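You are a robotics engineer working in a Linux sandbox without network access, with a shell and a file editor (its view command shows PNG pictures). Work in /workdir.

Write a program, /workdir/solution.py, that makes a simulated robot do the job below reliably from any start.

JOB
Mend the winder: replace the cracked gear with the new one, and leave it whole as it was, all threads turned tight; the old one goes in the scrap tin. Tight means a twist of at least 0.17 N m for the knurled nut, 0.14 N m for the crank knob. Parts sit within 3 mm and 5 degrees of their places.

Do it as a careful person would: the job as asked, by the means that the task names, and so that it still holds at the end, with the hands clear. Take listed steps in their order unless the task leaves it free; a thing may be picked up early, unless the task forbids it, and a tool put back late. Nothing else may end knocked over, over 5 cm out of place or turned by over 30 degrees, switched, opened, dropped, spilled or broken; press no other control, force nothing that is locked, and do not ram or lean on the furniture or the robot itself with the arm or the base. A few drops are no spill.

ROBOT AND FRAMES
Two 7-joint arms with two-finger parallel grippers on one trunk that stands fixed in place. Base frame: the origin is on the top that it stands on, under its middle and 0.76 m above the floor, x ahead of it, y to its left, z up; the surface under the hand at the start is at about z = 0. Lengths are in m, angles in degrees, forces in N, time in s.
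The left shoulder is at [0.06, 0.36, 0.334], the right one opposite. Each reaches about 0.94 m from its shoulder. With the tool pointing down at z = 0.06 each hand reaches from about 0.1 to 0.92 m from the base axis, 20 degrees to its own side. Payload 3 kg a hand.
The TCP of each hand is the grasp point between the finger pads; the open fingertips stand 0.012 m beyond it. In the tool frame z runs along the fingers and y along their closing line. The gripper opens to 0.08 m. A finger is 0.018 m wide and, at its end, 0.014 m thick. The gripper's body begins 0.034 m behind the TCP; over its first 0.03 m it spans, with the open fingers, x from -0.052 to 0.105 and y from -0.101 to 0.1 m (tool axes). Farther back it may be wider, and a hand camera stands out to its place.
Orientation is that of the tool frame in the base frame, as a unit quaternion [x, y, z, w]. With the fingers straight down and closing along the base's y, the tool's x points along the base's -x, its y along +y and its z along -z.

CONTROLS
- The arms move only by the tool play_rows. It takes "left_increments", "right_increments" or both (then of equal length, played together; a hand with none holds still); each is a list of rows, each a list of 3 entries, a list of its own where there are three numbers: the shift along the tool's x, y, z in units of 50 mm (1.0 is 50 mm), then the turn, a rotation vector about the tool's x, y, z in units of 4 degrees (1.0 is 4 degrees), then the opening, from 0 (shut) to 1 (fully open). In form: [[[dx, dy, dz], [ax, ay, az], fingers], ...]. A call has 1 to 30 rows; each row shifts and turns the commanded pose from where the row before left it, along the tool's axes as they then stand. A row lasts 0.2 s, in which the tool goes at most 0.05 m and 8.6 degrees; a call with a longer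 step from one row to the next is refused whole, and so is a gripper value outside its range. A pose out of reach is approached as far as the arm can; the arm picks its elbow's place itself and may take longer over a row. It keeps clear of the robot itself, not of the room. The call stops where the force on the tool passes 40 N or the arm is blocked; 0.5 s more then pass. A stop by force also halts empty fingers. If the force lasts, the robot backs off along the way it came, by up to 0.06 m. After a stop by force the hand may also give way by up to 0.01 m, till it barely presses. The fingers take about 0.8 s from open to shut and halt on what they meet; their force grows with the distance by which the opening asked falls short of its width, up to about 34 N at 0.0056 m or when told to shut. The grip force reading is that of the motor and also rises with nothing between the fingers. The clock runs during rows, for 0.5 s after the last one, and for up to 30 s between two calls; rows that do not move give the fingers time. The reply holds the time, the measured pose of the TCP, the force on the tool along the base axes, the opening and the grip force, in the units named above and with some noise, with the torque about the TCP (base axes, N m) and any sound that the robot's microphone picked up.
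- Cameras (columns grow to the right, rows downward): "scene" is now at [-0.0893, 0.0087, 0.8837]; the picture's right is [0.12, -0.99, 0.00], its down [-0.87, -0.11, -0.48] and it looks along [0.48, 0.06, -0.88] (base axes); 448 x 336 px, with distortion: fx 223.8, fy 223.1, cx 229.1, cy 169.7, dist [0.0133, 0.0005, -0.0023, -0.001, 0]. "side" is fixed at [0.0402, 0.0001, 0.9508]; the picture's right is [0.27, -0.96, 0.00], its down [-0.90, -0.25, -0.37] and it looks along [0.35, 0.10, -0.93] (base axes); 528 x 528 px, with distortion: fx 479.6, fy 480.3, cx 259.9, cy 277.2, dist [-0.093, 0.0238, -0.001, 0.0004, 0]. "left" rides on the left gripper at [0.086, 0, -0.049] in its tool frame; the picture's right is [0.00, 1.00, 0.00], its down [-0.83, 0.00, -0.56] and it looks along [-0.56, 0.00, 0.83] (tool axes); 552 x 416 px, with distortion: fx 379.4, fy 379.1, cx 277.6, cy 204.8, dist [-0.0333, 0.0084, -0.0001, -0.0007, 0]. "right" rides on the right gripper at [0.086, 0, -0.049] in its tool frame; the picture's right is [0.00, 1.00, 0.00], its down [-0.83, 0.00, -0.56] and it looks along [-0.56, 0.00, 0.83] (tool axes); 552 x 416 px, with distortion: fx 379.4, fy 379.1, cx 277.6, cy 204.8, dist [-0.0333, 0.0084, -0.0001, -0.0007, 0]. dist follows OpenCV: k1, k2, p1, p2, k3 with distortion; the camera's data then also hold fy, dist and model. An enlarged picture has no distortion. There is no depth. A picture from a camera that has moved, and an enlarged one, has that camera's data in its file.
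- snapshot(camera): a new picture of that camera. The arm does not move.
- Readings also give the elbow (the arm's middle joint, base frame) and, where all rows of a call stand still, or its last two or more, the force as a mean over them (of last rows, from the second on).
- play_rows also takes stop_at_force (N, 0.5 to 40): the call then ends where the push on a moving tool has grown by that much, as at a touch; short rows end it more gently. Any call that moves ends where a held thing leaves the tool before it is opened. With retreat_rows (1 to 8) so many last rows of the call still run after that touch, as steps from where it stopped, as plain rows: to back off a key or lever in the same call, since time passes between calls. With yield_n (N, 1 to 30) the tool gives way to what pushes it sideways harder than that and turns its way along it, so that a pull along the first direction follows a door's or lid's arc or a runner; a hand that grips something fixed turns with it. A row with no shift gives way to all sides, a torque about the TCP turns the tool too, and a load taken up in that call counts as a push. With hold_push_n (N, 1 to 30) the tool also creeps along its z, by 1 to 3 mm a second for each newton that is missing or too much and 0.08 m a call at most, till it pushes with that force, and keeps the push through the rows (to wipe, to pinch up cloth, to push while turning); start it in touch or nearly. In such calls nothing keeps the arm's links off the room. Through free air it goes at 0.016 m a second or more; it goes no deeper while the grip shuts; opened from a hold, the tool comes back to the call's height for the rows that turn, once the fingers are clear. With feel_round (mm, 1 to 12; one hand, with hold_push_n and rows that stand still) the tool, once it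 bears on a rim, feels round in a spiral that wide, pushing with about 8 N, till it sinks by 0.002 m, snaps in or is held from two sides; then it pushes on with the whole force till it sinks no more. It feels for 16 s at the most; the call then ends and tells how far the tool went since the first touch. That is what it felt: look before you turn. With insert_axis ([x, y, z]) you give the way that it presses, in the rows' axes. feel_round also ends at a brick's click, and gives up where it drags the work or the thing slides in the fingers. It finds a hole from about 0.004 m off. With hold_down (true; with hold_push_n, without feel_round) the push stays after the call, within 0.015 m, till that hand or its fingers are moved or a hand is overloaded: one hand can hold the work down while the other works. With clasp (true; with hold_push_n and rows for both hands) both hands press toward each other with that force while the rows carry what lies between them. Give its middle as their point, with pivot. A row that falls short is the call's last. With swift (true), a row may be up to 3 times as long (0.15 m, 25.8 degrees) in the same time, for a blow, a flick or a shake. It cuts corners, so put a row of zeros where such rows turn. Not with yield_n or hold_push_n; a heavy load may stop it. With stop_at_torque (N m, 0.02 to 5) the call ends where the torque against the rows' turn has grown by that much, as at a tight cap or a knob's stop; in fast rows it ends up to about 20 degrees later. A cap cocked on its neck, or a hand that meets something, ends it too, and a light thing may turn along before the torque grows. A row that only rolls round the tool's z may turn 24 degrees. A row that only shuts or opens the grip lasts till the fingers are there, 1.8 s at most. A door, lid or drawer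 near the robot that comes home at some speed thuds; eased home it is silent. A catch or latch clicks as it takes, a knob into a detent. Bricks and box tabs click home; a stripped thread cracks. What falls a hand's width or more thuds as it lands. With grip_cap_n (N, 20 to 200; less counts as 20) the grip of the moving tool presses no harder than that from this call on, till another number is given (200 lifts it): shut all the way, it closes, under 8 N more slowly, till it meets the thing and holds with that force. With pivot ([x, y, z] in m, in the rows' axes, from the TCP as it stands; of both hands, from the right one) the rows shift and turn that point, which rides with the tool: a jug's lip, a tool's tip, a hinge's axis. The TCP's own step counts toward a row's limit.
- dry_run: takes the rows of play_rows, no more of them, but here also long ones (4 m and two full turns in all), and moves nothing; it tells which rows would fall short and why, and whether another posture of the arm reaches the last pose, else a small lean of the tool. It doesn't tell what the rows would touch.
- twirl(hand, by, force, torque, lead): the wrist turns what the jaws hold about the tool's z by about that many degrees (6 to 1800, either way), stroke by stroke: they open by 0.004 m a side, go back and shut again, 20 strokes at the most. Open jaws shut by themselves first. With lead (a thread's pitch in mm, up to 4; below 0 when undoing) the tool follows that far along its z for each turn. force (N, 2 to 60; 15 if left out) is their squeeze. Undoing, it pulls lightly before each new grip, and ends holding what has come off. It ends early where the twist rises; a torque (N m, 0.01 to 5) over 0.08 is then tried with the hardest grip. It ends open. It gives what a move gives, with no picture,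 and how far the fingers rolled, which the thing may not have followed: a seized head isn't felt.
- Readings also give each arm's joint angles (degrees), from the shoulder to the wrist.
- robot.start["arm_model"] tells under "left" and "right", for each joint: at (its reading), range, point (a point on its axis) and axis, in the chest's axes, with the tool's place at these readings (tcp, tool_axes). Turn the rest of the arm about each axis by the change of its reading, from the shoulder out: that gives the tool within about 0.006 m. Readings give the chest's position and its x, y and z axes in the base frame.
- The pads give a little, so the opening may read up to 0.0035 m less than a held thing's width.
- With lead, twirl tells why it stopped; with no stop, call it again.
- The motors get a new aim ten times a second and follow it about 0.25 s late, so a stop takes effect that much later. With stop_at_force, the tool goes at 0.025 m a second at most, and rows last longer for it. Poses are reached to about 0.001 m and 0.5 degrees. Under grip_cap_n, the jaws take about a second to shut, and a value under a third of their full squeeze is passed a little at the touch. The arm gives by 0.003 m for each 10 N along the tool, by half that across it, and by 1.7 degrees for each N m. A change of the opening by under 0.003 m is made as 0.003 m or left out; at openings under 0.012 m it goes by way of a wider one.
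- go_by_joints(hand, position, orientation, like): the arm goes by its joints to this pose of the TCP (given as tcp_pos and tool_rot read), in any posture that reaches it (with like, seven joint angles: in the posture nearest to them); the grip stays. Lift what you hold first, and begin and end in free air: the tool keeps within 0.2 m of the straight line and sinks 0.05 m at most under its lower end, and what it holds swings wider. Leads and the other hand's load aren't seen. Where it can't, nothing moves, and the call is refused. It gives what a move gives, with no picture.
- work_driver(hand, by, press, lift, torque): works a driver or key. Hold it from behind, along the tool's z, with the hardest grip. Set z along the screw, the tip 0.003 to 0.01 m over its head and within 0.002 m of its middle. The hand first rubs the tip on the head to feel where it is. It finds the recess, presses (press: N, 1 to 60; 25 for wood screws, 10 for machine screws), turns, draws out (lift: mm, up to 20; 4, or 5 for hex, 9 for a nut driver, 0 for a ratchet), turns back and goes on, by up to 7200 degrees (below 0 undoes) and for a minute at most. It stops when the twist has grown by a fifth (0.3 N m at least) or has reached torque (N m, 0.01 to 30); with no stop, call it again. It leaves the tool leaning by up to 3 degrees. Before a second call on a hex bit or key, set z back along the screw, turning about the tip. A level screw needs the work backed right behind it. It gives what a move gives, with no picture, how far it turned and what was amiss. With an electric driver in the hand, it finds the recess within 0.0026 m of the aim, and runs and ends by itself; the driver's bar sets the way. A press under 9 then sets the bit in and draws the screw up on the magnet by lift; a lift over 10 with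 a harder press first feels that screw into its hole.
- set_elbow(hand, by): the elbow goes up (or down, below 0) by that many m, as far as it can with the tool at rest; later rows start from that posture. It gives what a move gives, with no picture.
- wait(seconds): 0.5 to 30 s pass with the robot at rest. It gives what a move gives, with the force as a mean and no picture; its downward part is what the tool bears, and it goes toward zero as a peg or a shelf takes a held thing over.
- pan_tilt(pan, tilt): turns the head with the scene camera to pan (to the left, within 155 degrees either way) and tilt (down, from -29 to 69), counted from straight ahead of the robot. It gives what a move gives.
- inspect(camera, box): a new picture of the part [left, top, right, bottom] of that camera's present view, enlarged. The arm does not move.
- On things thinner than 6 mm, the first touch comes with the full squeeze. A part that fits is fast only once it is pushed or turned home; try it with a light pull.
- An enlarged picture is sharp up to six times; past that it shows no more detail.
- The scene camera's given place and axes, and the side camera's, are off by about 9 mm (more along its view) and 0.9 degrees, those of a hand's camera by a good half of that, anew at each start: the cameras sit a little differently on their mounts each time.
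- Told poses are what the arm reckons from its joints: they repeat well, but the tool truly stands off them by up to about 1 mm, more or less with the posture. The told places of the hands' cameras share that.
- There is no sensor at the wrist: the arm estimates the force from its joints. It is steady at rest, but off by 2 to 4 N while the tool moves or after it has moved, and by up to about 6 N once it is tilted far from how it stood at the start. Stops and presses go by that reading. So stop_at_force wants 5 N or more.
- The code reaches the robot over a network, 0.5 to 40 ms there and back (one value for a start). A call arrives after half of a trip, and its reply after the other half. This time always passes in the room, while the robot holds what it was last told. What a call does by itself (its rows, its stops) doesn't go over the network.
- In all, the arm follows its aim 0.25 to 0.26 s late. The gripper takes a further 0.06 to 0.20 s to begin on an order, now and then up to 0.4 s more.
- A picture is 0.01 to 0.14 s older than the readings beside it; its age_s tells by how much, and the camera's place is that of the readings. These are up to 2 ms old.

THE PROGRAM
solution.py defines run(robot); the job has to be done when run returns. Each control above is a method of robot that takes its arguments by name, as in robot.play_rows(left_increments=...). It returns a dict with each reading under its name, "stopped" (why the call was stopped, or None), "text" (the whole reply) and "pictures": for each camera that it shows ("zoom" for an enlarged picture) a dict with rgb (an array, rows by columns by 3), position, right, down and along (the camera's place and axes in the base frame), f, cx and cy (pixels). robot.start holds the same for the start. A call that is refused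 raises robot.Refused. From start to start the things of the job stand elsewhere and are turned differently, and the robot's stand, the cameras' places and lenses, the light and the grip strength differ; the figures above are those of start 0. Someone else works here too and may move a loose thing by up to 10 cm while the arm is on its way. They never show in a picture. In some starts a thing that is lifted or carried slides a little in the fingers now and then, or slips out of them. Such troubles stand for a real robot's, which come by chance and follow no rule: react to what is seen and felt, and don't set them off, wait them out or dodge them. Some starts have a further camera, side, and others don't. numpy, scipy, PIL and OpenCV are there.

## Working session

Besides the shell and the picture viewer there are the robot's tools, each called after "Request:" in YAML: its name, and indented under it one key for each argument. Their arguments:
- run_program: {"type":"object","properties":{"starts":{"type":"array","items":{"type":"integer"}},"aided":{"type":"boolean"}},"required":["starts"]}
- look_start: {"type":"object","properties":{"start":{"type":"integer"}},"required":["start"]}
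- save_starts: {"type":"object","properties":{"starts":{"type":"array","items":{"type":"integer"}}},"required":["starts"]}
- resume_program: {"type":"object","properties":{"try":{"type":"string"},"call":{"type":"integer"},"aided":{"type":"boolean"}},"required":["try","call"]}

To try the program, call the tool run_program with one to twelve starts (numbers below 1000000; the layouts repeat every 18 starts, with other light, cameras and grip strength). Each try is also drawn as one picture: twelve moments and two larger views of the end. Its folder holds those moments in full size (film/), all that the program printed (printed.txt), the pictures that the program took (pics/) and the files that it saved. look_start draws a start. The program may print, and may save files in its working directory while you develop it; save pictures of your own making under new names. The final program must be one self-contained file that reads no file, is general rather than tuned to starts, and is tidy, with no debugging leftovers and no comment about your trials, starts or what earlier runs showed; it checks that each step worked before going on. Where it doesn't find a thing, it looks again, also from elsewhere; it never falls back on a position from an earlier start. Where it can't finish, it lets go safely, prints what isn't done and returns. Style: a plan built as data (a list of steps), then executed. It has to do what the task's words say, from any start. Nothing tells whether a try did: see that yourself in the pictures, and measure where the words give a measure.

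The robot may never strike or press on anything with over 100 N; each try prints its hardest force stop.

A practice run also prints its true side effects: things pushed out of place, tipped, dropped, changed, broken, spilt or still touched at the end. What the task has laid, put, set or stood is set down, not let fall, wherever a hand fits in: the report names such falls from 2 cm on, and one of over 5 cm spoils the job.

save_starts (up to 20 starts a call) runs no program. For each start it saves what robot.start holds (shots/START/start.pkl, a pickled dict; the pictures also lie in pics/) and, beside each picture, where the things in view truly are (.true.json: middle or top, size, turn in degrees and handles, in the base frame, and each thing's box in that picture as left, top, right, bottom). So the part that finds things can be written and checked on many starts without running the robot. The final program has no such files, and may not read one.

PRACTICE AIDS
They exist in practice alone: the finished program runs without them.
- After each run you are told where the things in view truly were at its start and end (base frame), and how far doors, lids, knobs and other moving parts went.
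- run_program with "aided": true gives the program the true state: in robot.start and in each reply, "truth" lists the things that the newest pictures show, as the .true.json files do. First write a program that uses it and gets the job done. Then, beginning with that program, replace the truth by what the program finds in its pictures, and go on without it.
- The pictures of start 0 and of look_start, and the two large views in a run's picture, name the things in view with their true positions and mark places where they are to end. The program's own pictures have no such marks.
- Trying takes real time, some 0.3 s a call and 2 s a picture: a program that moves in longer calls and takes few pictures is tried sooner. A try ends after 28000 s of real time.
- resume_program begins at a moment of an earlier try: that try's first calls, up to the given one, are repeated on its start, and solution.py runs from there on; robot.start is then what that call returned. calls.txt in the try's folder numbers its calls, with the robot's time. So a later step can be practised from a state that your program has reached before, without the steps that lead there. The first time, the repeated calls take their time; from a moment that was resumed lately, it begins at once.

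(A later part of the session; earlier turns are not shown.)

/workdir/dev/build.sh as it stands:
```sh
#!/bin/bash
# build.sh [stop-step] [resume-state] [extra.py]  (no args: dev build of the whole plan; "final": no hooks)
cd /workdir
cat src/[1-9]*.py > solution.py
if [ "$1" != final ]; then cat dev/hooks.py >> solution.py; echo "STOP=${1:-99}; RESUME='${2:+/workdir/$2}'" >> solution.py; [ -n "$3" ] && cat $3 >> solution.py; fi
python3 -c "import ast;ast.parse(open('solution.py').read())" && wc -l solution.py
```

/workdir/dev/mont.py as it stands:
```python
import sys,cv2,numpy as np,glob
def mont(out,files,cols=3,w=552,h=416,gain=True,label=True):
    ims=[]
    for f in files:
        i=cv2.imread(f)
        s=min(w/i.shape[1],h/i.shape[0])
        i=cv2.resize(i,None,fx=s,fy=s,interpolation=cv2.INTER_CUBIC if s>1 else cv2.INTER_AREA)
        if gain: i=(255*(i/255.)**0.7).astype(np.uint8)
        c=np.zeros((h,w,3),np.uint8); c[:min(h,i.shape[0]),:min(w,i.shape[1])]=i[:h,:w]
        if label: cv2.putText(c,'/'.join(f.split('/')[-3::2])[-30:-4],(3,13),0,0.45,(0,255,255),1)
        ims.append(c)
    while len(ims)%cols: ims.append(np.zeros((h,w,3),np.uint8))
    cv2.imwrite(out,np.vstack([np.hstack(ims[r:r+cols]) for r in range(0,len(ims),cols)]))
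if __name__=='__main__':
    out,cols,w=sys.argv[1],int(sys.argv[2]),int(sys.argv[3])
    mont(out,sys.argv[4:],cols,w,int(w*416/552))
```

View /tmp/m.png

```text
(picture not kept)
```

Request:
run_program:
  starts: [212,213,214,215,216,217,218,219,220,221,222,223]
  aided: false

```text
start 212: the program ran to its end; ended at 1122 s after 535 calls; force stops 0; side effects: none; picture: runs/042_start212/film.png
truly, at the start (base frame, m): large gear middle [0.355, 0.03, 0.047], turned -90.0 degrees; new gear middle [0.217, -0.156, 0.018], turned 2.0 degrees; bridge plate middle [0.355, 0.08, 0.051], turned -90.0 degrees; crank middle [0.355, 0.005, 0.081], turned -90.0 degrees; winding cone middle [0.355, 0.144, 0.105], turned -90.0 degrees; knurled nut middle [0.355, 0.212, 0.062], turned -90.0 degrees; knurled nut middle [0.355, -0.052, 0.062], turned -90.0 degrees; crank knob middle [0.355, 0.03, 0.08], turned -90.0 degrees; cracked gear middle [0.355, 0.101, 0.034], turned -90.0 degrees; scrap tin top [0.445, -0.195, 0.012], turned -90.0 degrees; bottle cap middle [0.659, 0.455, 0.185], turned -78.0 degrees; aerial cable end middle [0.831, 0.117, 0.363]; adapter cord middle [0.829, -0.271, 0.23]; water bottle middle [0.659, 0.455, 0.094], turned -78.0 degrees; wide cable plug middle [0.777, -0.258, 0.124], turned -90.0 degrees; scrap tin middle [0.445, -0.195, 0.019], turned -90.0 degrees
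truly, at the end (base frame, m): large gear middle [0.353, 0.03, 0.047], turned -89.0 degrees; small gear middle [0.354, 0.144, 0.047], turned -91.0 degrees; new gear middle [0.354, 0.101, 0.034], turned 13.0 degrees; bridge plate middle [0.354, 0.08, 0.051], turned -90.0 degrees; crank middle [0.354, 0.005, 0.081], turned -88.0 degrees; winding cone middle [0.354, 0.144, 0.105], turned -91.0 degrees; knurled nut middle [0.354, 0.212, 0.062], turned -85.0 degrees; knurled nut middle [0.353, -0.052, 0.062], turned 122.0 degrees; crank knob middle [0.353, 0.03, 0.08], turned 147.0 degrees; cracked gear middle [0.447, -0.194, 0.022], turned -90.0 degrees; scrap tin top [0.445, -0.195, 0.012], turned -90.0 degrees; winder base middle [0.354, 0.08, 0.068], turned -90.0 degrees; work board middle [0.375, 0.08, 0.004], turned -90.0 degrees; scrap tin middle [0.445, -0.195, 0.019], turned -90.0 degrees; winder leaflet middle [0.655, 0.048, 0.133], turned -90.0 degrees; bottle cap middle [0.659, 0.455, 0.185], turned -78.0 degrees
truly, parts that move: adapter switch slides from 0 (shut) to 2 (open) mm: -0 at the start, -0 to -0 on the way, -0 at the end
the left nut holds a twist of 0.27 N m
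the right nut holds a twist of 0.27 N m
the knob holds a twist of 0.33 N m
the winder is mended

start 213: the program ran to its end; ended at 1221 s after 578 calls; force stops 0; side effects: none; picture: runs/042_start213/film.png
truly, at the start (base frame, m): large gear middle [0.355, 0.03, 0.047], turned -90.0 degrees; new gear middle [0.295, -0.17, 0.018], turned -90.0 degrees; bridge plate middle [0.355, 0.08, 0.051], turned -90.0 degrees; crank middle [0.355, 0.005, 0.081], turned -90.0 degrees; winding cone middle [0.355, 0.144, 0.105], turned -90.0 degrees; knurled nut middle [0.355, 0.212, 0.062], turned -90.0 degrees; knurled nut middle [0.355, -0.052, 0.062], turned -90.0 degrees; crank knob middle [0.355, 0.03, 0.08], turned -90.0 degrees; cracked gear middle [0.355, 0.101, 0.034], turned -90.0 degrees; scrap tin top [0.445, -0.195, 0.012], turned -90.0 degrees; bottle cap middle [0.659, 0.455, 0.185], turned -78.0 degrees; string loop middle [0.848, -0.117, 0.439]; adapter cord middle [0.829, -0.271, 0.23]; aerial cable end middle [0.831, 0.117, 0.363]; butterfly ornament middle [0.845, 0.303, 0.295], turned -90.0 degrees; wide cable plug middle [0.777, -0.258, 0.124], turned -90.0 degrees
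truly, at the end (base frame, m): large gear middle [0.354, 0.03, 0.047], turned -90.0 degrees; small gear middle [0.354, 0.144, 0.047], turned -90.0 degrees; new gear middle [0.354, 0.102, 0.034], turned -90.0 degrees; bridge plate middle [0.355, 0.081, 0.051], turned -90.0 degrees; crank middle [0.355, 0.006, 0.081], turned -88.0 degrees; winding cone middle [0.354, 0.144, 0.105], turned -90.0 degrees; knurled nut middle [0.354, 0.212, 0.062], turned -74.0 degrees; knurled nut middle [0.354, -0.052, 0.062], turned -98.0 degrees; crank knob middle [0.354, 0.03, 0.08], turned -90.0 degrees; cracked gear middle [0.447, -0.194, 0.022], turned -90.0 degrees; scrap tin top [0.445, -0.195, 0.012], turned -90.0 degrees; scrap tin middle [0.445, -0.195, 0.019], turned -90.0 degrees; winder base middle [0.354, 0.08, 0.068], turned -90.0 degrees; work board middle [0.375, 0.08, 0.004], turned -90.0 degrees; winder leaflet middle [0.652, -0.014, 0.133], turned -90.0 degrees; wrist strap middle [0.276, -0.33, 0.002]
truly, parts that move: adapter switch slides from 0 (shut) to 2 (open) mm: -0 at the start, -0 to -0 on the way, -0 at the end
take off plate: the arm fell short
put on plate: the plate did not come up freely
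the left nut holds a twist of 0.29 N m
the right nut holds a twist of 0.23 N m
the knob holds a twist of 0.25 N m
the winder is mended

start 214: the program ran to its end; ended at 987 s after 500 calls; force stops 0; side effects: none; picture: runs/042_start214/film.png
truly, at the start (base frame, m): large gear middle [0.355, 0.13, 0.047], turned -90.0 degrees; new gear middle [0.295, -0.07, 0.018], turned -90.0 degrees; bridge plate middle [0.355, 0.18, 0.051], turned -90.0 degrees; crank middle [0.355, 0.105, 0.081], turned -90.0 degrees; winding cone middle [0.355, 0.244, 0.105], turned -90.0 degrees; knurled nut middle [0.355, 0.312, 0.062], turned -90.0 degrees; knurled nut middle [0.355, 0.048, 0.062], turned -90.0 degrees; crank knob middle [0.355, 0.13, 0.08], turned -90.0 degrees; cracked gear middle [0.355, 0.201, 0.034], turned -90.0 degrees; scrap tin top [0.445, -0.095, 0.012], turned -90.0 degrees; clip jaw middle [0.838, 0.113, 0.346], turned to 1.9 degrees (shut -18.0, open 28.0); adapter cord middle [0.829, -0.171, 0.23]; wide cable plug middle [0.777, -0.158, 0.124], turned -90.0 degrees; phone charger middle [0.81, -0.154, 0.126], turned -90.0 degrees; winder leaflet middle [0.657, 0.16, 0.133], turned -91.0 degrees; aerial cable end middle [0.831, 0.217, 0.363]
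truly, at the end (base frame, m): large gear middle [0.354, 0.131, 0.047], turned -89.0 degrees; small gear middle [0.354, 0.244, 0.047], turned -90.0 degrees; new gear middle [0.355, 0.201, 0.034], turned -90.0 degrees; bridge plate middle [0.355, 0.181, 0.051], turned -90.0 degrees; crank middle [0.355, 0.106, 0.081], turned -88.0 degrees; winding cone middle [0.354, 0.245, 0.105], turned -90.0 degrees; knurled nut middle [0.354, 0.312, 0.062], turned -78.0 degrees; knurled nut middle [0.355, 0.048, 0.062], turned -102.0 degrees; crank knob middle [0.355, 0.13, 0.08], turned 147.0 degrees; cracked gear middle [0.446, -0.094, 0.022], turned -90.0 degrees; scrap tin top [0.445, -0.095, 0.012], turned -90.0 degrees; winder base middle [0.354, 0.18, 0.068], turned -90.0 degrees; work board middle [0.375, 0.18, 0.004], turned -90.0 degrees; scrap tin middle [0.445, -0.095, 0.019], turned -90.0 degrees; winder leaflet middle [0.657, 0.16, 0.133], turned -91.0 degrees; bottle cap middle [0.659, 0.555, 0.185], turned -78.0 degrees
truly, parts that move: clip jaw turns from -18 (shut) to 28 (open) degrees: 1.9 at the start, 1.9 to 1.9 on the way, 1.9 at the end
the left nut holds a twist of 0.23 N m
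the right nut holds a twist of 0.26 N m
the knob holds a twist of 0.22 N m
the winder is mended

start 215: the program ran to its end; ended at 1008 s after 503 calls; force stops 0; side effects: none; picture: runs/042_start215/film.png
truly, at the start (base frame, m): large gear middle [0.355, -0.02, 0.047], turned -90.0 degrees; new gear middle [0.295, -0.22, 0.018], turned -90.0 degrees; bridge plate middle [0.355, 0.03, 0.051], turned -90.0 degrees; crank middle [0.355, -0.045, 0.081], turned -90.0 degrees; winding cone middle [0.355, 0.094, 0.105], turned -90.0 degrees; knurled nut middle [0.355, 0.162, 0.062], turned -90.0 degrees; knurled nut middle [0.355, -0.102, 0.062], turned -90.0 degrees; crank knob middle [0.355, -0.02, 0.08], turned -90.0 degrees; cracked gear middle [0.355, 0.051, 0.034], turned -90.0 degrees; scrap tin top [0.445, -0.245, 0.012], turned -90.0 degrees; aerial cable end middle [0.831, 0.067, 0.363]; bottle cap middle [0.659, 0.405, 0.185], turned -78.0 degrees; clip jaw middle [0.838, -0.037, 0.346], turned to 1.9 degrees (shut -18.0, open 28.0); winder leaflet middle [0.663, -0.014, 0.133], turned -90.0 degrees; scrap tin middle [0.445, -0.245, 0.019], turned -90.0 degrees; adapter plug middle [0.827, -0.325, 0.279], turned -90.0 degrees
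truly, at the end (base frame, m): large gear middle [0.353, -0.021, 0.047], turned -90.0 degrees; small gear middle [0.354, 0.093, 0.047], turned -90.0 degrees; new gear middle [0.353, 0.05, 0.034], turned -90.0 degrees; bridge plate middle [0.354, 0.029, 0.051], turned -90.0 degrees; crank middle [0.354, -0.045, 0.081], turned -88.0 degrees; winding cone middle [0.354, 0.093, 0.105], turned -90.0 degrees; knurled nut middle [0.354, 0.161, 0.062], turned -83.0 degrees; knurled nut middle [0.353, -0.103, 0.062], turned -107.0 degrees; crank knob middle [0.354, -0.021, 0.08], turned 143.0 degrees; cracked gear middle [0.444, -0.245, 0.022], turned -90.0 degrees; scrap tin top [0.445, -0.245, 0.012], turned -90.0 degrees; winder base middle [0.354, 0.029, 0.068], turned -90.0 degrees; work board middle [0.375, 0.03, 0.004], turned -90.0 degrees; scrap tin middle [0.445, -0.245, 0.019], turned -90.0 degrees; sewing thread middle [0.201, -0.159, 0.002]; winder leaflet middle [0.663, -0.014, 0.133], turned -90.0 degrees
truly, parts that move: clip jaw turns from -18 (shut) to 28 (open) degrees: 1.9 at the start, 1.9 to 1.9 on the way, 1.9 at the end
the left nut holds a twist of 0.24 N m
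the right nut holds a twist of 0.24 N m
the knob holds a twist of 0.21 N m
the winder is mended

start 216: the program ran to its end; ended at 1003 s after 501 calls; force stops 0; side effects: none; picture: runs/042_start216/film.png
truly, at the start (base frame, m): large gear middle [0.355, 0.13, 0.047], turned -90.0 degrees; new gear middle [0.295, -0.07, 0.018], turned -90.0 degrees; bridge plate middle [0.355, 0.18, 0.051], turned -90.0 degrees; crank middle [0.355, 0.105, 0.081], turned -90.0 degrees; winding cone middle [0.355, 0.244, 0.105], turned -90.0 degrees; knurled nut middle [0.355, 0.312, 0.062], turned -90.0 degrees; knurled nut middle [0.355, 0.048, 0.062], turned -90.0 degrees; crank knob middle [0.355, 0.13, 0.08], turned -90.0 degrees; cracked gear middle [0.355, 0.201, 0.034], turned -90.0 degrees; scrap tin top [0.445, -0.095, 0.012], turned -90.0 degrees; bottle cap middle [0.659, 0.555, 0.185], turned -78.0 degrees; winder leaflet middle [0.659, 0.078, 0.133], turned -90.0 degrees; scrap tin middle [0.445, -0.095, 0.019], turned -90.0 degrees; string loop middle [0.848, -0.017, 0.439]; clip jaw middle [0.838, 0.113, 0.346], turned to 1.9 degrees (shut -18.0, open 28.0); water bottle middle [0.659, 0.555, 0.094], turned -78.0 degrees
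truly, at the end (base frame, m): large gear middle [0.354, 0.128, 0.047], turned -90.0 degrees; small gear middle [0.354, 0.242, 0.047], turned -90.0 degrees; new gear middle [0.354, 0.199, 0.034], turned -90.0 degrees; bridge plate middle [0.353, 0.178, 0.051], turned -90.0 degrees; crank middle [0.355, 0.103, 0.081], turned -89.0 degrees; winding cone middle [0.354, 0.242, 0.105], turned -90.0 degrees; knurled nut middle [0.355, 0.31, 0.062], turned -81.0 degrees; knurled nut middle [0.353, 0.046, 0.062], turned 124.0 degrees; crank knob middle [0.354, 0.128, 0.08], turned -89.0 degrees; cracked gear middle [0.445, -0.095, 0.022], turned -90.0 degrees; scrap tin top [0.445, -0.096, 0.012], turned -90.0 degrees; winder base middle [0.354, 0.178, 0.068], turned -90.0 degrees; work board middle [0.375, 0.179, 0.004], turned -90.0 degrees; scrap tin middle [0.445, -0.096, 0.019], turned -90.0 degrees; winder leaflet middle [0.659, 0.078, 0.133], turned -90.0 degrees; bottle cap middle [0.659, 0.555, 0.185], turned -78.0 degrees
truly, parts that move: clip jaw turns from -18 (shut) to 28 (open) degrees: 1.9 at the start, 1.9 to 1.9 on the way, 1.9 at the end
the left nut holds a twist of 0.26 N m
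the right nut holds a twist of 0.31 N m
the knob holds a twist of 0.23 N m
the winder is mended

start 217: the program ran to its end; ended at 1103 s after 533 calls; force stops 0; side effects: none; picture: runs/042_start217/film.png
truly, at the start (base frame, m): large gear middle [0.305, 0.13, 0.047], turned -90.0 degrees; new gear middle [0.245, -0.07, 0.018], turned -90.0 degrees; bridge plate middle [0.305, 0.18, 0.051], turned -90.0 degrees; crank middle [0.305, 0.105, 0.081], turned -90.0 degrees; winding cone middle [0.305, 0.244, 0.105], turned -90.0 degrees; knurled nut middle [0.305, 0.312, 0.062], turned -90.0 degrees; knurled nut middle [0.305, 0.048, 0.062], turned -90.0 degrees; crank knob middle [0.305, 0.13, 0.08], turned -90.0 degrees; cracked gear middle [0.305, 0.201, 0.034], turned -90.0 degrees; scrap tin top [0.395, -0.095, 0.012], turned -90.0 degrees; clip jaw middle [0.788, 0.113, 0.346], turned to 1.9 degrees (shut -18.0, open 28.0); steel clip middle [0.797, 0.123, 0.338], turned -92.0 degrees; adapter plug middle [0.777, -0.175, 0.279], turned -90.0 degrees; adapter cord middle [0.779, -0.171, 0.23]; aerial cable end middle [0.781, 0.217, 0.363]; bottle cap middle [0.609, 0.555, 0.185], turned -78.0 degrees
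truly, at the end (base frame, m): large gear middle [0.306, 0.129, 0.047], turned -90.0 degrees; small gear middle [0.307, 0.243, 0.047], turned -90.0 degrees; new gear middle [0.307, 0.2, 0.034], turned -90.0 degrees; bridge plate middle [0.307, 0.179, 0.051], turned -90.0 degrees; crank middle [0.307, 0.105, 0.081], turned -89.0 degrees; winding cone middle [0.307, 0.243, 0.105], turned -90.0 degrees; knurled nut middle [0.307, 0.311, 0.062], turned -82.0 degrees; knurled nut middle [0.306, 0.047, 0.062], turned 126.0 degrees; crank knob middle [0.307, 0.129, 0.08], turned 134.0 degrees; cracked gear middle [0.396, -0.096, 0.022], turned -90.0 degrees; scrap tin top [0.396, -0.095, 0.012], turned -90.0 degrees; winder base middle [0.307, 0.179, 0.068], turned -90.0 degrees; work board middle [0.326, 0.18, 0.004], turned -90.0 degrees; scrap tin middle [0.396, -0.095, 0.019], turned -90.0 degrees; bottle cap middle [0.609, 0.555, 0.185], turned -78.0 degrees; winder leaflet middle [0.614, 0.162, 0.133], turned -90.0 degrees
truly, parts that move: clip jaw turns from -18 (shut) to 28 (open) degrees: 1.9 at the start, 1.9 to 1.9 on the way, 1.9 at the end; adapter switch slides from 0 (shut) to 2 (open) mm: -0 at the start, -0 to -0 on the way, -0 at the end
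the left nut holds a twist of 0.35 N m
the right nut holds a twist of 0.28 N m
the knob holds a twist of 0.21 N m
the winder is mended

start 218: the program ran to its end; ended at 998 s after 496 calls; force stops 0; side effects: none; picture: runs/042_start218/film.png
truly, at the start (base frame, m): large gear middle [0.355, 0.08, 0.047], turned -90.0 degrees; new gear middle [0.295, -0.12, 0.018], turned -90.0 degrees; bridge plate middle [0.355, 0.13, 0.051], turned -90.0 degrees; crank middle [0.355, 0.055, 0.081], turned -90.0 degrees; winding cone middle [0.355, 0.194, 0.105], turned -90.0 degrees; knurled nut middle [0.355, 0.262, 0.062], turned -90.0 degrees; knurled nut middle [0.355, -0.002, 0.062], turned -90.0 degrees; crank knob middle [0.355, 0.08, 0.08], turned -90.0 degrees; cracked gear middle [0.355, 0.151, 0.034], turned -90.0 degrees; scrap tin top [0.445, -0.145, 0.012], turned -90.0 degrees; string loop middle [0.848, -0.067, 0.439]; adapter cord middle [0.829, -0.221, 0.23]; clip jaw middle [0.838, 0.063, 0.346], turned to 1.9 degrees (shut -18.0, open 28.0); wide cable plug middle [0.777, -0.208, 0.124], turned -90.0 degrees; adapter switch middle [0.821, -0.202, 0.16], slid to -0.0 (shut 0.0, open 0.002); phone charger middle [0.81, -0.204, 0.126], turned -90.0 degrees
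truly, at the end (base frame, m): large gear middle [0.355, 0.08, 0.047], turned -89.0 degrees; small gear middle [0.356, 0.194, 0.047], turned -90.0 degrees; new gear middle [0.356, 0.151, 0.034], turned -90.0 degrees; bridge plate middle [0.356, 0.13, 0.051], turned -90.0 degrees; crank middle [0.356, 0.056, 0.081], turned -88.0 degrees; winding cone middle [0.356, 0.194, 0.105], turned -90.0 degrees; knurled nut middle [0.356, 0.262, 0.062], turned -81.0 degrees; knurled nut middle [0.356, -0.002, 0.062], turned -106.0 degrees; crank knob middle [0.356, 0.08, 0.08], turned 146.0 degrees; cracked gear middle [0.446, -0.146, 0.022], turned -90.0 degrees; scrap tin top [0.446, -0.145, 0.012], turned -90.0 degrees; winder base middle [0.356, 0.13, 0.068], turned -90.0 degrees; work board middle [0.376, 0.13, 0.004], turned -90.0 degrees; scrap tin middle [0.446, -0.145, 0.019], turned -90.0 degrees; winder leaflet middle [0.653, 0.072, 0.133], turned -91.0 degrees; bottle cap middle [0.659, 0.505, 0.185], turned -78.0 degrees
truly, parts that move: clip jaw turns from -18 (shut) to 28 (open) degrees: 1.9 at the start, 1.9 to 1.9 on the way, 1.9 at the end; adapter switch slides from 0 (shut) to 2 (open) mm: -0 at the start, -0 to -0 on the way, -0 at the end
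the left nut holds a twist of 0.33 N m
the right nut holds a twist of 0.33 N m
the knob holds a twist of 0.21 N m
the winder is mended

start 219: the program ran to its end; ended at 1075 s after 513 calls; force stops 0; side effects: none; picture: runs/042_start219/film.png
truly, at the start (base frame, m): large gear middle [0.355, 0.03, 0.047], turned -90.0 degrees; new gear middle [0.295, -0.17, 0.018], turned -90.0 degrees; bridge plate middle [0.355, 0.08, 0.051], turned -90.0 degrees; crank middle [0.355, 0.005, 0.081], turned -90.0 degrees; winding cone middle [0.355, 0.144, 0.105], turned -90.0 degrees; knurled nut middle [0.355, 0.212, 0.062], turned -90.0 degrees; knurled nut middle [0.355, -0.052, 0.062], turned -90.0 degrees; crank knob middle [0.355, 0.03, 0.08], turned -90.0 degrees; cracked gear middle [0.355, 0.101, 0.034], turned -90.0 degrees; scrap tin top [0.445, -0.195, 0.012], turned -90.0 degrees; scrap tin middle [0.445, -0.195, 0.019], turned -90.0 degrees; bottle cap middle [0.659, 0.455, 0.185], turned -78.0 degrees; wide cable plug middle [0.777, -0.258, 0.124], turned -90.0 degrees; winder leaflet middle [0.656, 0.056, 0.133], turned -89.0 degrees; adapter switch middle [0.821, -0.252, 0.16], slid to -0.0 (shut 0.0, open 0.002); phone charger middle [0.81, -0.254, 0.126], turned -90.0 degrees
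truly, at the end (base frame, m): large gear middle [0.355, 0.03, 0.047], turned -88.0 degrees; small gear middle [0.355, 0.144, 0.047], turned -90.0 degrees; new gear middle [0.355, 0.101, 0.034], turned -91.0 degrees; bridge plate middle [0.355, 0.08, 0.051], turned -90.0 degrees; crank middle [0.356, 0.006, 0.081], turned -88.0 degrees; winding cone middle [0.355, 0.144, 0.105], turned -90.0 degrees; knurled nut middle [0.355, 0.212, 0.062], turned -81.0 degrees; knurled nut middle [0.355, -0.052, 0.062], turned 124.0 degrees; crank knob middle [0.355, 0.03, 0.08], turned 136.0 degrees; cracked gear middle [0.446, -0.195, 0.022], turned -90.0 degrees; scrap tin top [0.445, -0.195, 0.012], turned -90.0 degrees; winder base middle [0.355, 0.08, 0.068], turned -90.0 degrees; work board middle [0.375, 0.08, 0.004], turned -90.0 degrees; scrap tin middle [0.445, -0.195, 0.019], turned -90.0 degrees; winder leaflet middle [0.656, 0.056, 0.133], turned -89.0 degrees; bottle cap middle [0.659, 0.455, 0.185], turned -78.0 degrees
truly, parts that move: adapter switch slides from 0 (shut) to 2 (open) mm: -0 at the start, -0 to -0 on the way, -0 at the end
take off plate: stopped in row 15 (right hand): the held thing left the tool; the commanded pose is now the measured one
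the left nut holds a twist of 0.23 N m
the right nut holds a twist of 0.29 N m
the knob holds a twist of 0.20 N m
the winder is mended

start 220: the program ran to its end; ended at 1002 s after 492 calls; force stops 0; side effects: none; picture: runs/042_start220/film.png
truly, at the start (base frame, m): large gear middle [0.305, 0.13, 0.047], turned -90.0 degrees; new gear middle [0.245, -0.07, 0.018], turned -90.0 degrees; bridge plate middle [0.305, 0.18, 0.051], turned -90.0 degrees; crank middle [0.305, 0.105, 0.081], turned -90.0 degrees; winding cone middle [0.305, 0.244, 0.105], turned -90.0 degrees; knurled nut middle [0.305, 0.312, 0.062], turned -90.0 degrees; knurled nut middle [0.305, 0.048, 0.062], turned -90.0 degrees; crank knob middle [0.305, 0.13, 0.08], turned -90.0 degrees; cracked gear middle [0.305, 0.201, 0.034], turned -90.0 degrees; scrap tin top [0.395, -0.095, 0.012], turned -90.0 degrees; clip jaw middle [0.788, 0.113, 0.346], turned to 1.9 degrees (shut -18.0, open 28.0); adapter plug middle [0.777, -0.175, 0.279], turned -90.0 degrees; adapter cord middle [0.779, -0.171, 0.23]; aerial cable end middle [0.781, 0.217, 0.363]; adapter switch middle [0.771, -0.152, 0.16], slid to -0.0 (shut 0.0, open 0.002); wide cable plug middle [0.727, -0.158, 0.124], turned -90.0 degrees
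truly, at the end (base frame, m): large gear middle [0.303, 0.13, 0.047], turned -90.0 degrees; small gear middle [0.304, 0.244, 0.047], turned -90.0 degrees; new gear middle [0.304, 0.201, 0.034], turned -90.0 degrees; bridge plate middle [0.303, 0.18, 0.051], turned -90.0 degrees; crank middle [0.304, 0.105, 0.081], turned -88.0 degrees; winding cone middle [0.303, 0.244, 0.105], turned -90.0 degrees; knurled nut middle [0.304, 0.312, 0.062], turned -70.0 degrees; knurled nut middle [0.303, 0.048, 0.062], turned 117.0 degrees; crank knob middle [0.303, 0.13, 0.08], turned 135.0 degrees; cracked gear middle [0.395, -0.094, 0.022], turned -90.0 degrees; scrap tin top [0.395, -0.095, 0.012], turned -90.0 degrees; winder base middle [0.303, 0.18, 0.068], turned -90.0 degrees; work board middle [0.325, 0.18, 0.004], turned -90.0 degrees; scrap tin middle [0.395, -0.095, 0.019], turned -90.0 degrees; bottle cap middle [0.609, 0.555, 0.185], turned -78.0 degrees; winder leaflet middle [0.607, 0.151, 0.133], turned -91.0 degrees
truly, parts that move: clip jaw turns from -18 (shut) to 28 (open) degrees: 1.9 at the start, 1.9 to 1.9 on the way, 1.9 at the end; adapter switch slides from 0 (shut) to 2 (open) mm: -0 at the start, -0 to -0 on the way, -0 at the end
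the left nut holds a twist of 0.27 N m
the right nut holds a twist of 0.25 N m
the knob holds a twist of 0.25 N m
the winder is mended

start 221: the program ran to its end; ended at 960 s after 481 calls; force stops 0; side effects: none; picture: runs/042_start221/film.png
truly, at the start (base frame, m): large gear middle [0.355, 0.08, 0.047], turned -90.0 degrees; new gear middle [0.295, -0.12, 0.018], turned -90.0 degrees; bridge plate middle [0.355, 0.13, 0.051], turned -90.0 degrees; crank middle [0.355, 0.055, 0.081], turned -90.0 degrees; winding cone middle [0.355, 0.194, 0.105], turned -90.0 degrees; knurled nut middle [0.355, 0.262, 0.062], turned -90.0 degrees; knurled nut middle [0.355, -0.002, 0.062], turned -90.0 degrees; crank knob middle [0.355, 0.08, 0.08], turned -90.0 degrees; cracked gear middle [0.355, 0.151, 0.034], turned -90.0 degrees; scrap tin top [0.445, -0.145, 0.012], turned -90.0 degrees; bottle cap middle [0.659, 0.505, 0.185], turned -78.0 degrees; adapter plug middle [0.827, -0.225, 0.279], turned -90.0 degrees; clip jaw middle [0.838, 0.063, 0.346], turned to 1.9 degrees (shut -18.0, open 28.0); water bottle middle [0.659, 0.505, 0.094], turned -78.0 degrees; crumpled tissue middle [0.618, 0.421, 0.008], its own corners [[0.61, 0.445, 0.0], [0.6, 0.409, 0.0], [0.626, 0.401, 0.0], [0.641, 0.437, 0.0]], 56% lying open; winder leaflet middle [0.666, 0.091, 0.133], turned -89.0 degrees
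truly, at the end (base frame, m): large gear middle [0.354, 0.079, 0.047], turned -90.0 degrees; small gear middle [0.353, 0.193, 0.047], turned -90.0 degrees; new gear middle [0.354, 0.15, 0.034], turned -90.0 degrees; bridge plate middle [0.353, 0.129, 0.051], turned -90.0 degrees; crank middle [0.355, 0.054, 0.081], turned -88.0 degrees; winding cone middle [0.354, 0.193, 0.105], turned -90.0 degrees; knurled nut middle [0.353, 0.261, 0.062], turned -71.0 degrees; knurled nut middle [0.354, -0.003, 0.062], turned 127.0 degrees; crank knob middle [0.354, 0.079, 0.08], turned 153.0 degrees; cracked gear middle [0.446, -0.145, 0.022], turned -90.0 degrees; scrap tin top [0.445, -0.145, 0.012], turned -90.0 degrees; winder base middle [0.353, 0.129, 0.068], turned -90.0 degrees; work board middle [0.375, 0.13, 0.004], turned -90.0 degrees; scrap tin middle [0.445, -0.145, 0.019], turned -90.0 degrees; winder leaflet middle [0.666, 0.091, 0.133], turned -89.0 degrees; bottle cap middle [0.659, 0.505, 0.185], turned -78.0 degrees
truly, parts that move: clip jaw turns from -18 (shut) to 28 (open) degrees: 1.9 at the start, 1.9 to 1.9 on the way, 1.9 at the end; adapter switch slides from 0 (shut) to 2 (open) mm: -0 at the start, -0 to -0 on the way, -0 at the end
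the left nut holds a twist of 0.33 N m
the right nut holds a twist of 0.27 N m
the knob holds a twist of 0.20 N m
the winder is mended

start 222: the program ran to its end; ended at 1158 s after 541 calls; force stops 0; side effects: none; picture: runs/042_start222/film.png
truly, at the start (base frame, m): large gear middle [0.355, 0.13, 0.047], turned -90.0 degrees; new gear middle [0.295, -0.07, 0.018], turned -90.0 degrees; bridge plate middle [0.355, 0.18, 0.051], turned -90.0 degrees; crank middle [0.355, 0.105, 0.081], turned -90.0 degrees; winding cone middle [0.355, 0.244, 0.105], turned -90.0 degrees; knurled nut middle [0.355, 0.312, 0.062], turned -90.0 degrees; knurled nut middle [0.355, 0.048, 0.062], turned -90.0 degrees; crank knob middle [0.355, 0.13, 0.08], turned -90.0 degrees; cracked gear middle [0.355, 0.201, 0.034], turned -90.0 degrees; scrap tin top [0.445, -0.095, 0.012], turned -90.0 degrees; wide cable plug middle [0.777, -0.158, 0.124], turned -90.0 degrees; adapter switch middle [0.821, -0.152, 0.16], slid to -0.0 (shut 0.0, open 0.002); phone charger middle [0.81, -0.154, 0.126], turned -90.0 degrees; string loop middle [0.848, -0.017, 0.439]; scrap tin middle [0.445, -0.095, 0.019], turned -90.0 degrees; bottle cap middle [0.659, 0.555, 0.185], turned -78.0 degrees
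truly, at the end (base frame, m): large gear middle [0.355, 0.129, 0.047], turned -90.0 degrees; small gear middle [0.355, 0.243, 0.047], turned -90.0 degrees; new gear middle [0.355, 0.2, 0.034], turned -90.0 degrees; bridge plate middle [0.355, 0.18, 0.051], turned -90.0 degrees; crank middle [0.356, 0.105, 0.081], turned -88.0 degrees; winding cone middle [0.356, 0.244, 0.105], turned -90.0 degrees; knurled nut middle [0.355, 0.311, 0.062], turned -71.0 degrees; knurled nut middle [0.355, 0.047, 0.062], turned 132.0 degrees; crank knob middle [0.355, 0.129, 0.08], turned 142.0 degrees; cracked gear middle [0.446, -0.094, 0.022], turned -90.0 degrees; scrap tin top [0.445, -0.095, 0.012], turned -90.0 degrees; winder base middle [0.355, 0.179, 0.068], turned -90.0 degrees; work board middle [0.375, 0.18, 0.004], turned -90.0 degrees; scrap tin middle [0.445, -0.095, 0.019], turned -90.0 degrees; winder leaflet middle [0.652, 0.148, 0.133], turned -89.0 degrees; bottle cap middle [0.659, 0.555, 0.185], turned -78.0 degrees
truly, parts that move: adapter switch slides from 0 (shut) to 2 (open) mm: -0 at the start, -0 to -0 on the way, -0 at the end
the left nut holds a twist of 0.26 N m
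the right nut holds a twist of 0.28 N m
put on crank: the crank is not to be seen where it should be
the knob holds a twist of 0.23 N m
the winder is mended

start 223: the program ran to its end; ended at 1176 s after 709 calls; force stops 0; side effects: none; picture: runs/042_start223/film.png
truly, at the start (base frame, m): large gear middle [0.305, 0.08, 0.047], turned -90.0 degrees; new gear middle [0.168, -0.124, 0.018], turned 7.0 degrees; bridge plate middle [0.305, 0.13, 0.051], turned -90.0 degrees; crank middle [0.305, 0.055, 0.081], turned -90.0 degrees; winding cone middle [0.305, 0.194, 0.105], turned -90.0 degrees; knurled nut middle [0.305, 0.262, 0.062], turned -90.0 degrees; knurled nut middle [0.305, -0.002, 0.062], turned -90.0 degrees; crank knob middle [0.305, 0.08, 0.08], turned -90.0 degrees; cracked gear middle [0.305, 0.151, 0.034], turned -90.0 degrees; scrap tin top [0.395, -0.145, 0.012], turned -90.0 degrees; adapter plug middle [0.777, -0.225, 0.279], turned -90.0 degrees; adapter cord middle [0.779, -0.221, 0.23]; string loop middle [0.798, -0.067, 0.439]; adapter switch middle [0.771, -0.202, 0.16], slid to -0.0 (shut 0.0, open 0.002); wide cable plug middle [0.727, -0.208, 0.124], turned -90.0 degrees; bottle cap middle [0.609, 0.505, 0.185], turned -78.0 degrees
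truly, at the end (base frame, m): large gear middle [0.306, 0.081, 0.047], turned -90.0 degrees; small gear middle [0.307, 0.194, 0.047], turned -90.0 degrees; new gear middle [0.307, 0.151, 0.034], turned 13.0 degrees; bridge plate middle [0.307, 0.13, 0.051], turned -90.0 degrees; crank middle [0.307, 0.056, 0.081], turned -88.0 degrees; winding cone middle [0.307, 0.194, 0.105], turned -90.0 degrees; knurled nut middle [0.307, 0.262, 0.062], turned -83.0 degrees; knurled nut middle [0.306, -0.002, 0.062], turned 130.0 degrees; crank knob middle [0.306, 0.08, 0.08], turned -90.0 degrees; cracked gear middle [0.397, -0.145, 0.022], turned -90.0 degrees; scrap tin top [0.396, -0.145, 0.012], turned -90.0 degrees; winder base middle [0.307, 0.13, 0.068], turned -90.0 degrees; work board middle [0.326, 0.13, 0.004], turned -90.0 degrees; scrap tin middle [0.396, -0.145, 0.019], turned -90.0 degrees; bottle cap middle [0.609, 0.505, 0.185], turned -78.0 degrees; winder leaflet middle [0.612, 0.1, 0.133], turned -88.0 degrees
truly, parts that move: adapter switch slides from 0 (shut) to 2 (open) mm: -0 at the start, -0 to -0 on the way, -0 at the end
find new gear: the new gear is nowhere to be seen
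the left nut holds a twist of 0.25 N m
the right nut holds a twist of 0.25 N m
the knob holds a twist of 0.22 N m
the winder is mended
```

```bash
cd /workdir && cmp solution.py dev/sol_final_a.py && cmp solution.py runs/042_start223/solution.py && echo same; awk '{print $4}' runs/042_start223/calls.txt | head -330 | uniq -c | awk '{printf "%s:%s ",$2,$1}' | cut -c1-1500; echo; L=($(ls runs/042_start223/pics/*.png)); A="${L[@]:9:18}"; L=($(ls runs/042_start219/pics/*.png)); B="${L[@]:36:12}"; python3 dev/mont.py /tmp/m.png 6 260 $A $B
```

```text
same
play_rows:1 go_by_joints:1 dry_run:1 play_rows:1 inspect:1 dry_run:1 play_rows:1 inspect:1 dry_run:1 play_rows:1 inspect:1 dry_run:1 play_rows:1 inspect:1 dry_run:1 play_rows:1 inspect:1 dry_run:1 play_rows:1 inspect:1 dry_run:1 play_rows:1 inspect:1 dry_run:1 play_rows:1 inspect:1 dry_run:1 play_rows:1 inspect:1 dry_run:1 play_rows:1 inspect:1 dry_run:1 play_rows:1 inspect:1 dry_run:1 play_rows:1 inspect:1 dry_run:1 play_rows:1 inspect:1 dry_run:1 play_rows:1 inspect:1 dry_run:2 play_rows:1 inspect:1 dry_run:3 play_rows:1 inspect:1 dry_run:1 play_rows:1 inspect:1 dry_run:2 play_rows:1 inspect:1 dry_run:1 play_rows:1 inspect:1 dry_run:1 play_rows:1 inspect:1 dry_run:6 play_rows:1 inspect:1 dry_run:1 play_rows:1 inspect:1 dry_run:1 play_rows:1 inspect:1 dry_run:1 play_rows:1 inspect:1 dry_run:1 play_rows:1 inspect:1 dry_run:1 play_rows:1 inspect:1 dry_run:1 play_rows:1 inspect:1 dry_run:1 play_rows:1 inspect:1 dry_run:1 play_rows:1 inspect:1 dry_run:5 play_rows:1 inspect:1 dry_run:1 play_rows:1 inspect:1 dry_run:1 play_rows:1 inspect:1 dry_run:4 play_rows:1 inspect:1 dry_run:1 play_rows:1 inspect:1 dry_run:1 play_rows:1 inspect:1 dry_run:1 play_rows:1 inspect:1 dry_run:1 play_rows:1 inspect:1 dry_run:1 play_rows:1 inspect:1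 dry_run:1 play_rows:1 inspect:1 dry_run:36 play_rows:1 inspect:1 dry_run:56 play_rows:1 dry_run:1 play_rows:1 go_by_joints:1 dry_run:1 play_rows:1 inspect:1 dry_run:1 play_rows:1 inspect:1 dry_run:1 play_rows:1 inspect:1 dry_run:1 play_rows:1 go_by_joints:1
```

View /tmp/m.png

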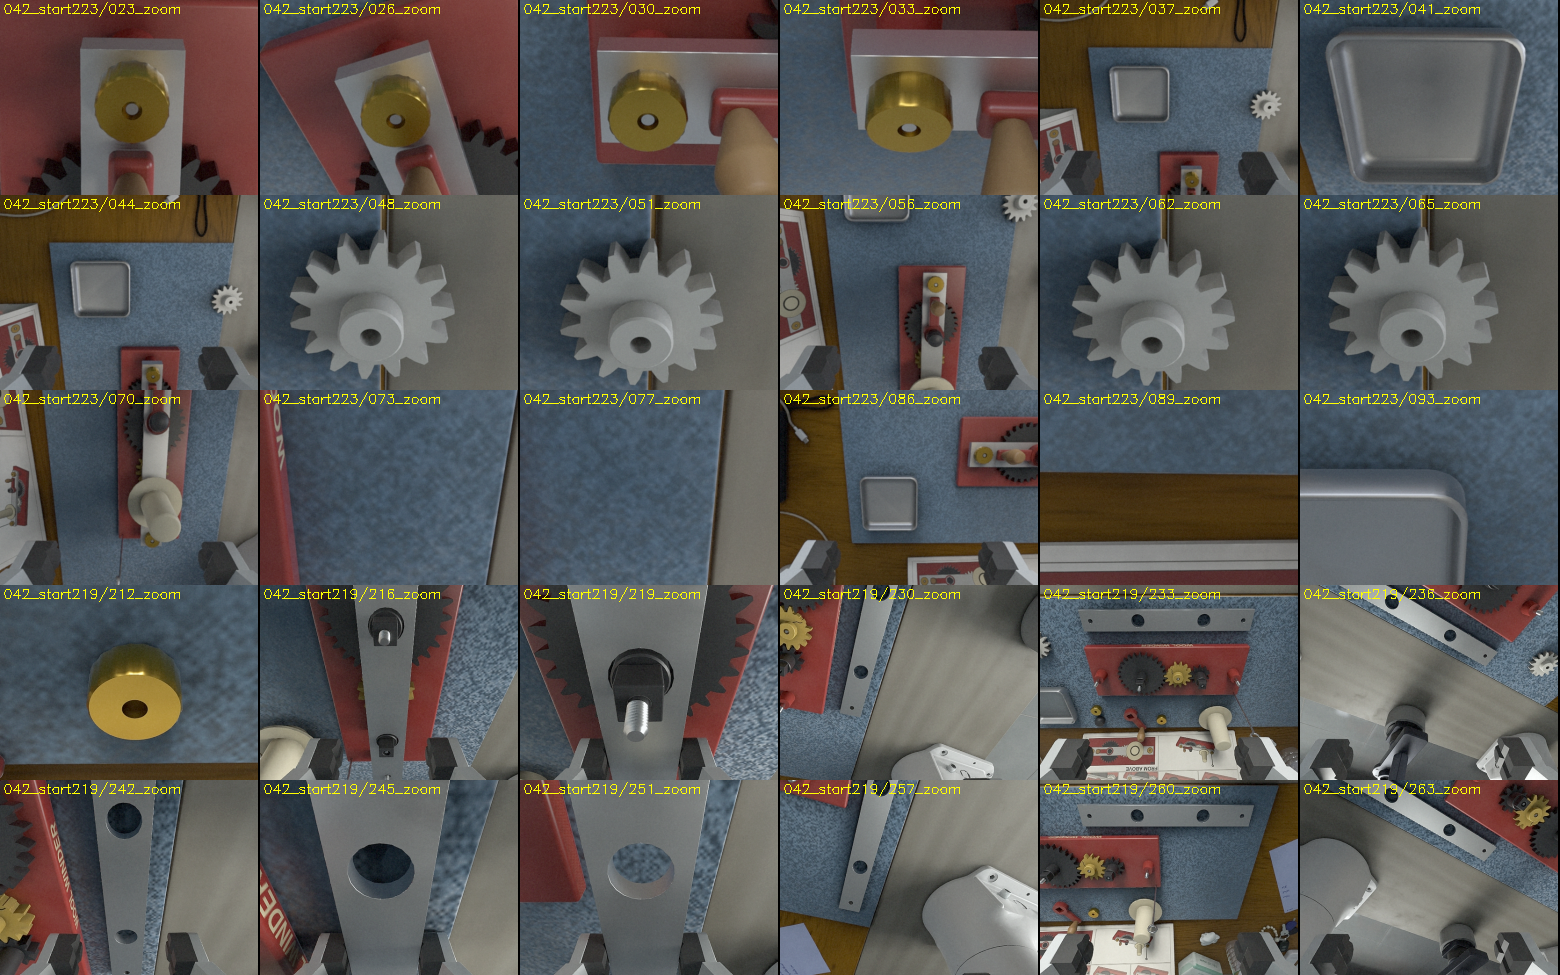

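```bash
cd /workdir && sed -n 80,140p dev/hooks.py | cut -c1-220; dev/build.sh 4
```

```text
def scan(views,thing,area,*a):
    t=_time.time(); r=_scan(views,thing,area,*a); view=views[0]
    if area[1][0]>0.05 and r:
        top=best_of(r,4); name=_save('scan '+thing.name,[(view,thing.shape,f[0],f) for f in top[2::-1]])
        _log(name,[(_show(p),round(float(s),2)) for p,s in top],_true(thing),'%.1fs'%(_time.time()-t))
    return r
_sr=Hand.stance_round
def _s(self,part,*w):
    t=_time.time(); r=_sr(self,part,*w)
    if (part.upset or r is None) and _sys._getframe(1).f_code.co_name in('approach','stand_up','make_room'): _log('ROUND',part.name,*[o.name for o in w],None if r is None else _st(r),'' if r is None else 'w%.1f left %.0f
    return r
Hand.stance_round=_s
_wo=Hand.way_out
def _w(self,part):
    t=_time.time(); r=_wo(self,part); _log('WAY OUT',part.name,r*1e3,'%.1fs'%(_time.time()-t)); return r
Hand.way_out=_w
_aw=align_winder
def align_winder(hand):
    b=hand.bench.base.pose; _aw(hand); _log('ALIGN',_show(b),'->',_show(hand.bench.base.pose))
_cal=calibrate
def calibrate(views,mount,shape,pose,reach):
    t=_time.time(); r=_cal(views,mount,shape,pose,reach); s,u=change_between(mount,r[0]); _log('calib',len(views),s*1e3,u,_show(r[1]),'sup %.2f'%r[2],'%.1fs'%(_time.time()-t))
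    if len(views)>4:
        for v in views:
            f=_refine([v],shape,r[1],np.array([.02,.02,.0001,.02,.02,.5])); _log('   ',_save('cal',[(v,shape,r[1],(r[1],f[1]))]),_show(inverse(r[1])@f[0]),'%.2f'%f[1])
    return r
_ft=felt_twist
def felt_twist(*a):
    r=_ft(*a); _log('TWIST %.2f'%r); return r
def _state(hand):
    b=hand.bench
    return dict(things={n:{k:v for k,v in vars(t).items() if k in('pose','mounted','turn','upset','missing','tints','misses')} for n,t in b.things.items()},mat=b.mat,mat_half=b.mat_half,mount=hand.mount,held=hand.held.na
_attempt=attempt
def attempt(hand,step):
    _S['hand']=hand; k=PLAN.index(step); _S['step']=k
    _pickle.dump(dict(_state(hand),camera=vars(hand.camera)),open('state_%02d.pkl'%k,'wb'))
    _log('=== STEP',k,describe(step)); return _attempt(hand,step)
_ut=Scout.untwist
def _u(self):
    j=self.arm.reading('joint angles'); _ut(self); _log('UNTWIST',j.round(),'->',self.arm.reading('joint angles').round(),_st(self.arm.stance))
Scout.untwist=_u
_sd=stand_down
def stand_down(hand): _log('=== STAND DOWN'); _sd(hand)
_run=run
def run(robot):
    robot=_Robot(robot); _S['seed']=int(abs(robot.start['right_tcp_pos'][0]*1e4+robot.start['pictures'].get('scene',{'f':0})['f']*1e3))
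    if RESUME:
        import glob; fn=min(glob.glob(RESUME),key=lambda f:np.linalg.norm(_pickle.load(open(f,'rb'))['aim'][:3,3]-robot.start['right_tcp_pos'])); _log('RESUME',fn)
        s=_pickle.load(open(fn,'rb')); k=int(fn[-6:-4]); _S['calls']=s['calls']
        cam=View.__new__(View); vars(cam).update(s['camera']); hand=Hand.__new__(Hand)
        hand.robot,hand.bench,hand.arm,hand.camera=robot,Bench(),Arm(robot,'right'),cam
        hand.mount,hand.held,hand.in_hand,hand.as_seen,hand.width=s['mount'],None,None,None,s['width']; hand.sag=0.0
        for n,d in s['things'].items(): vars(hand.bench.things[n]).update(d)
        hand.bench.mat,hand.bench.mat_half=s['mat'],s['mat_half']; hand.arm.opening=s['opening']
        for step in PLAN[k:STOP if STOP>0 else k-STOP]:
            if not attempt(hand,step): break
        return
    del PLAN[STOP:]
    _run(robot)
2146 solution.py
```

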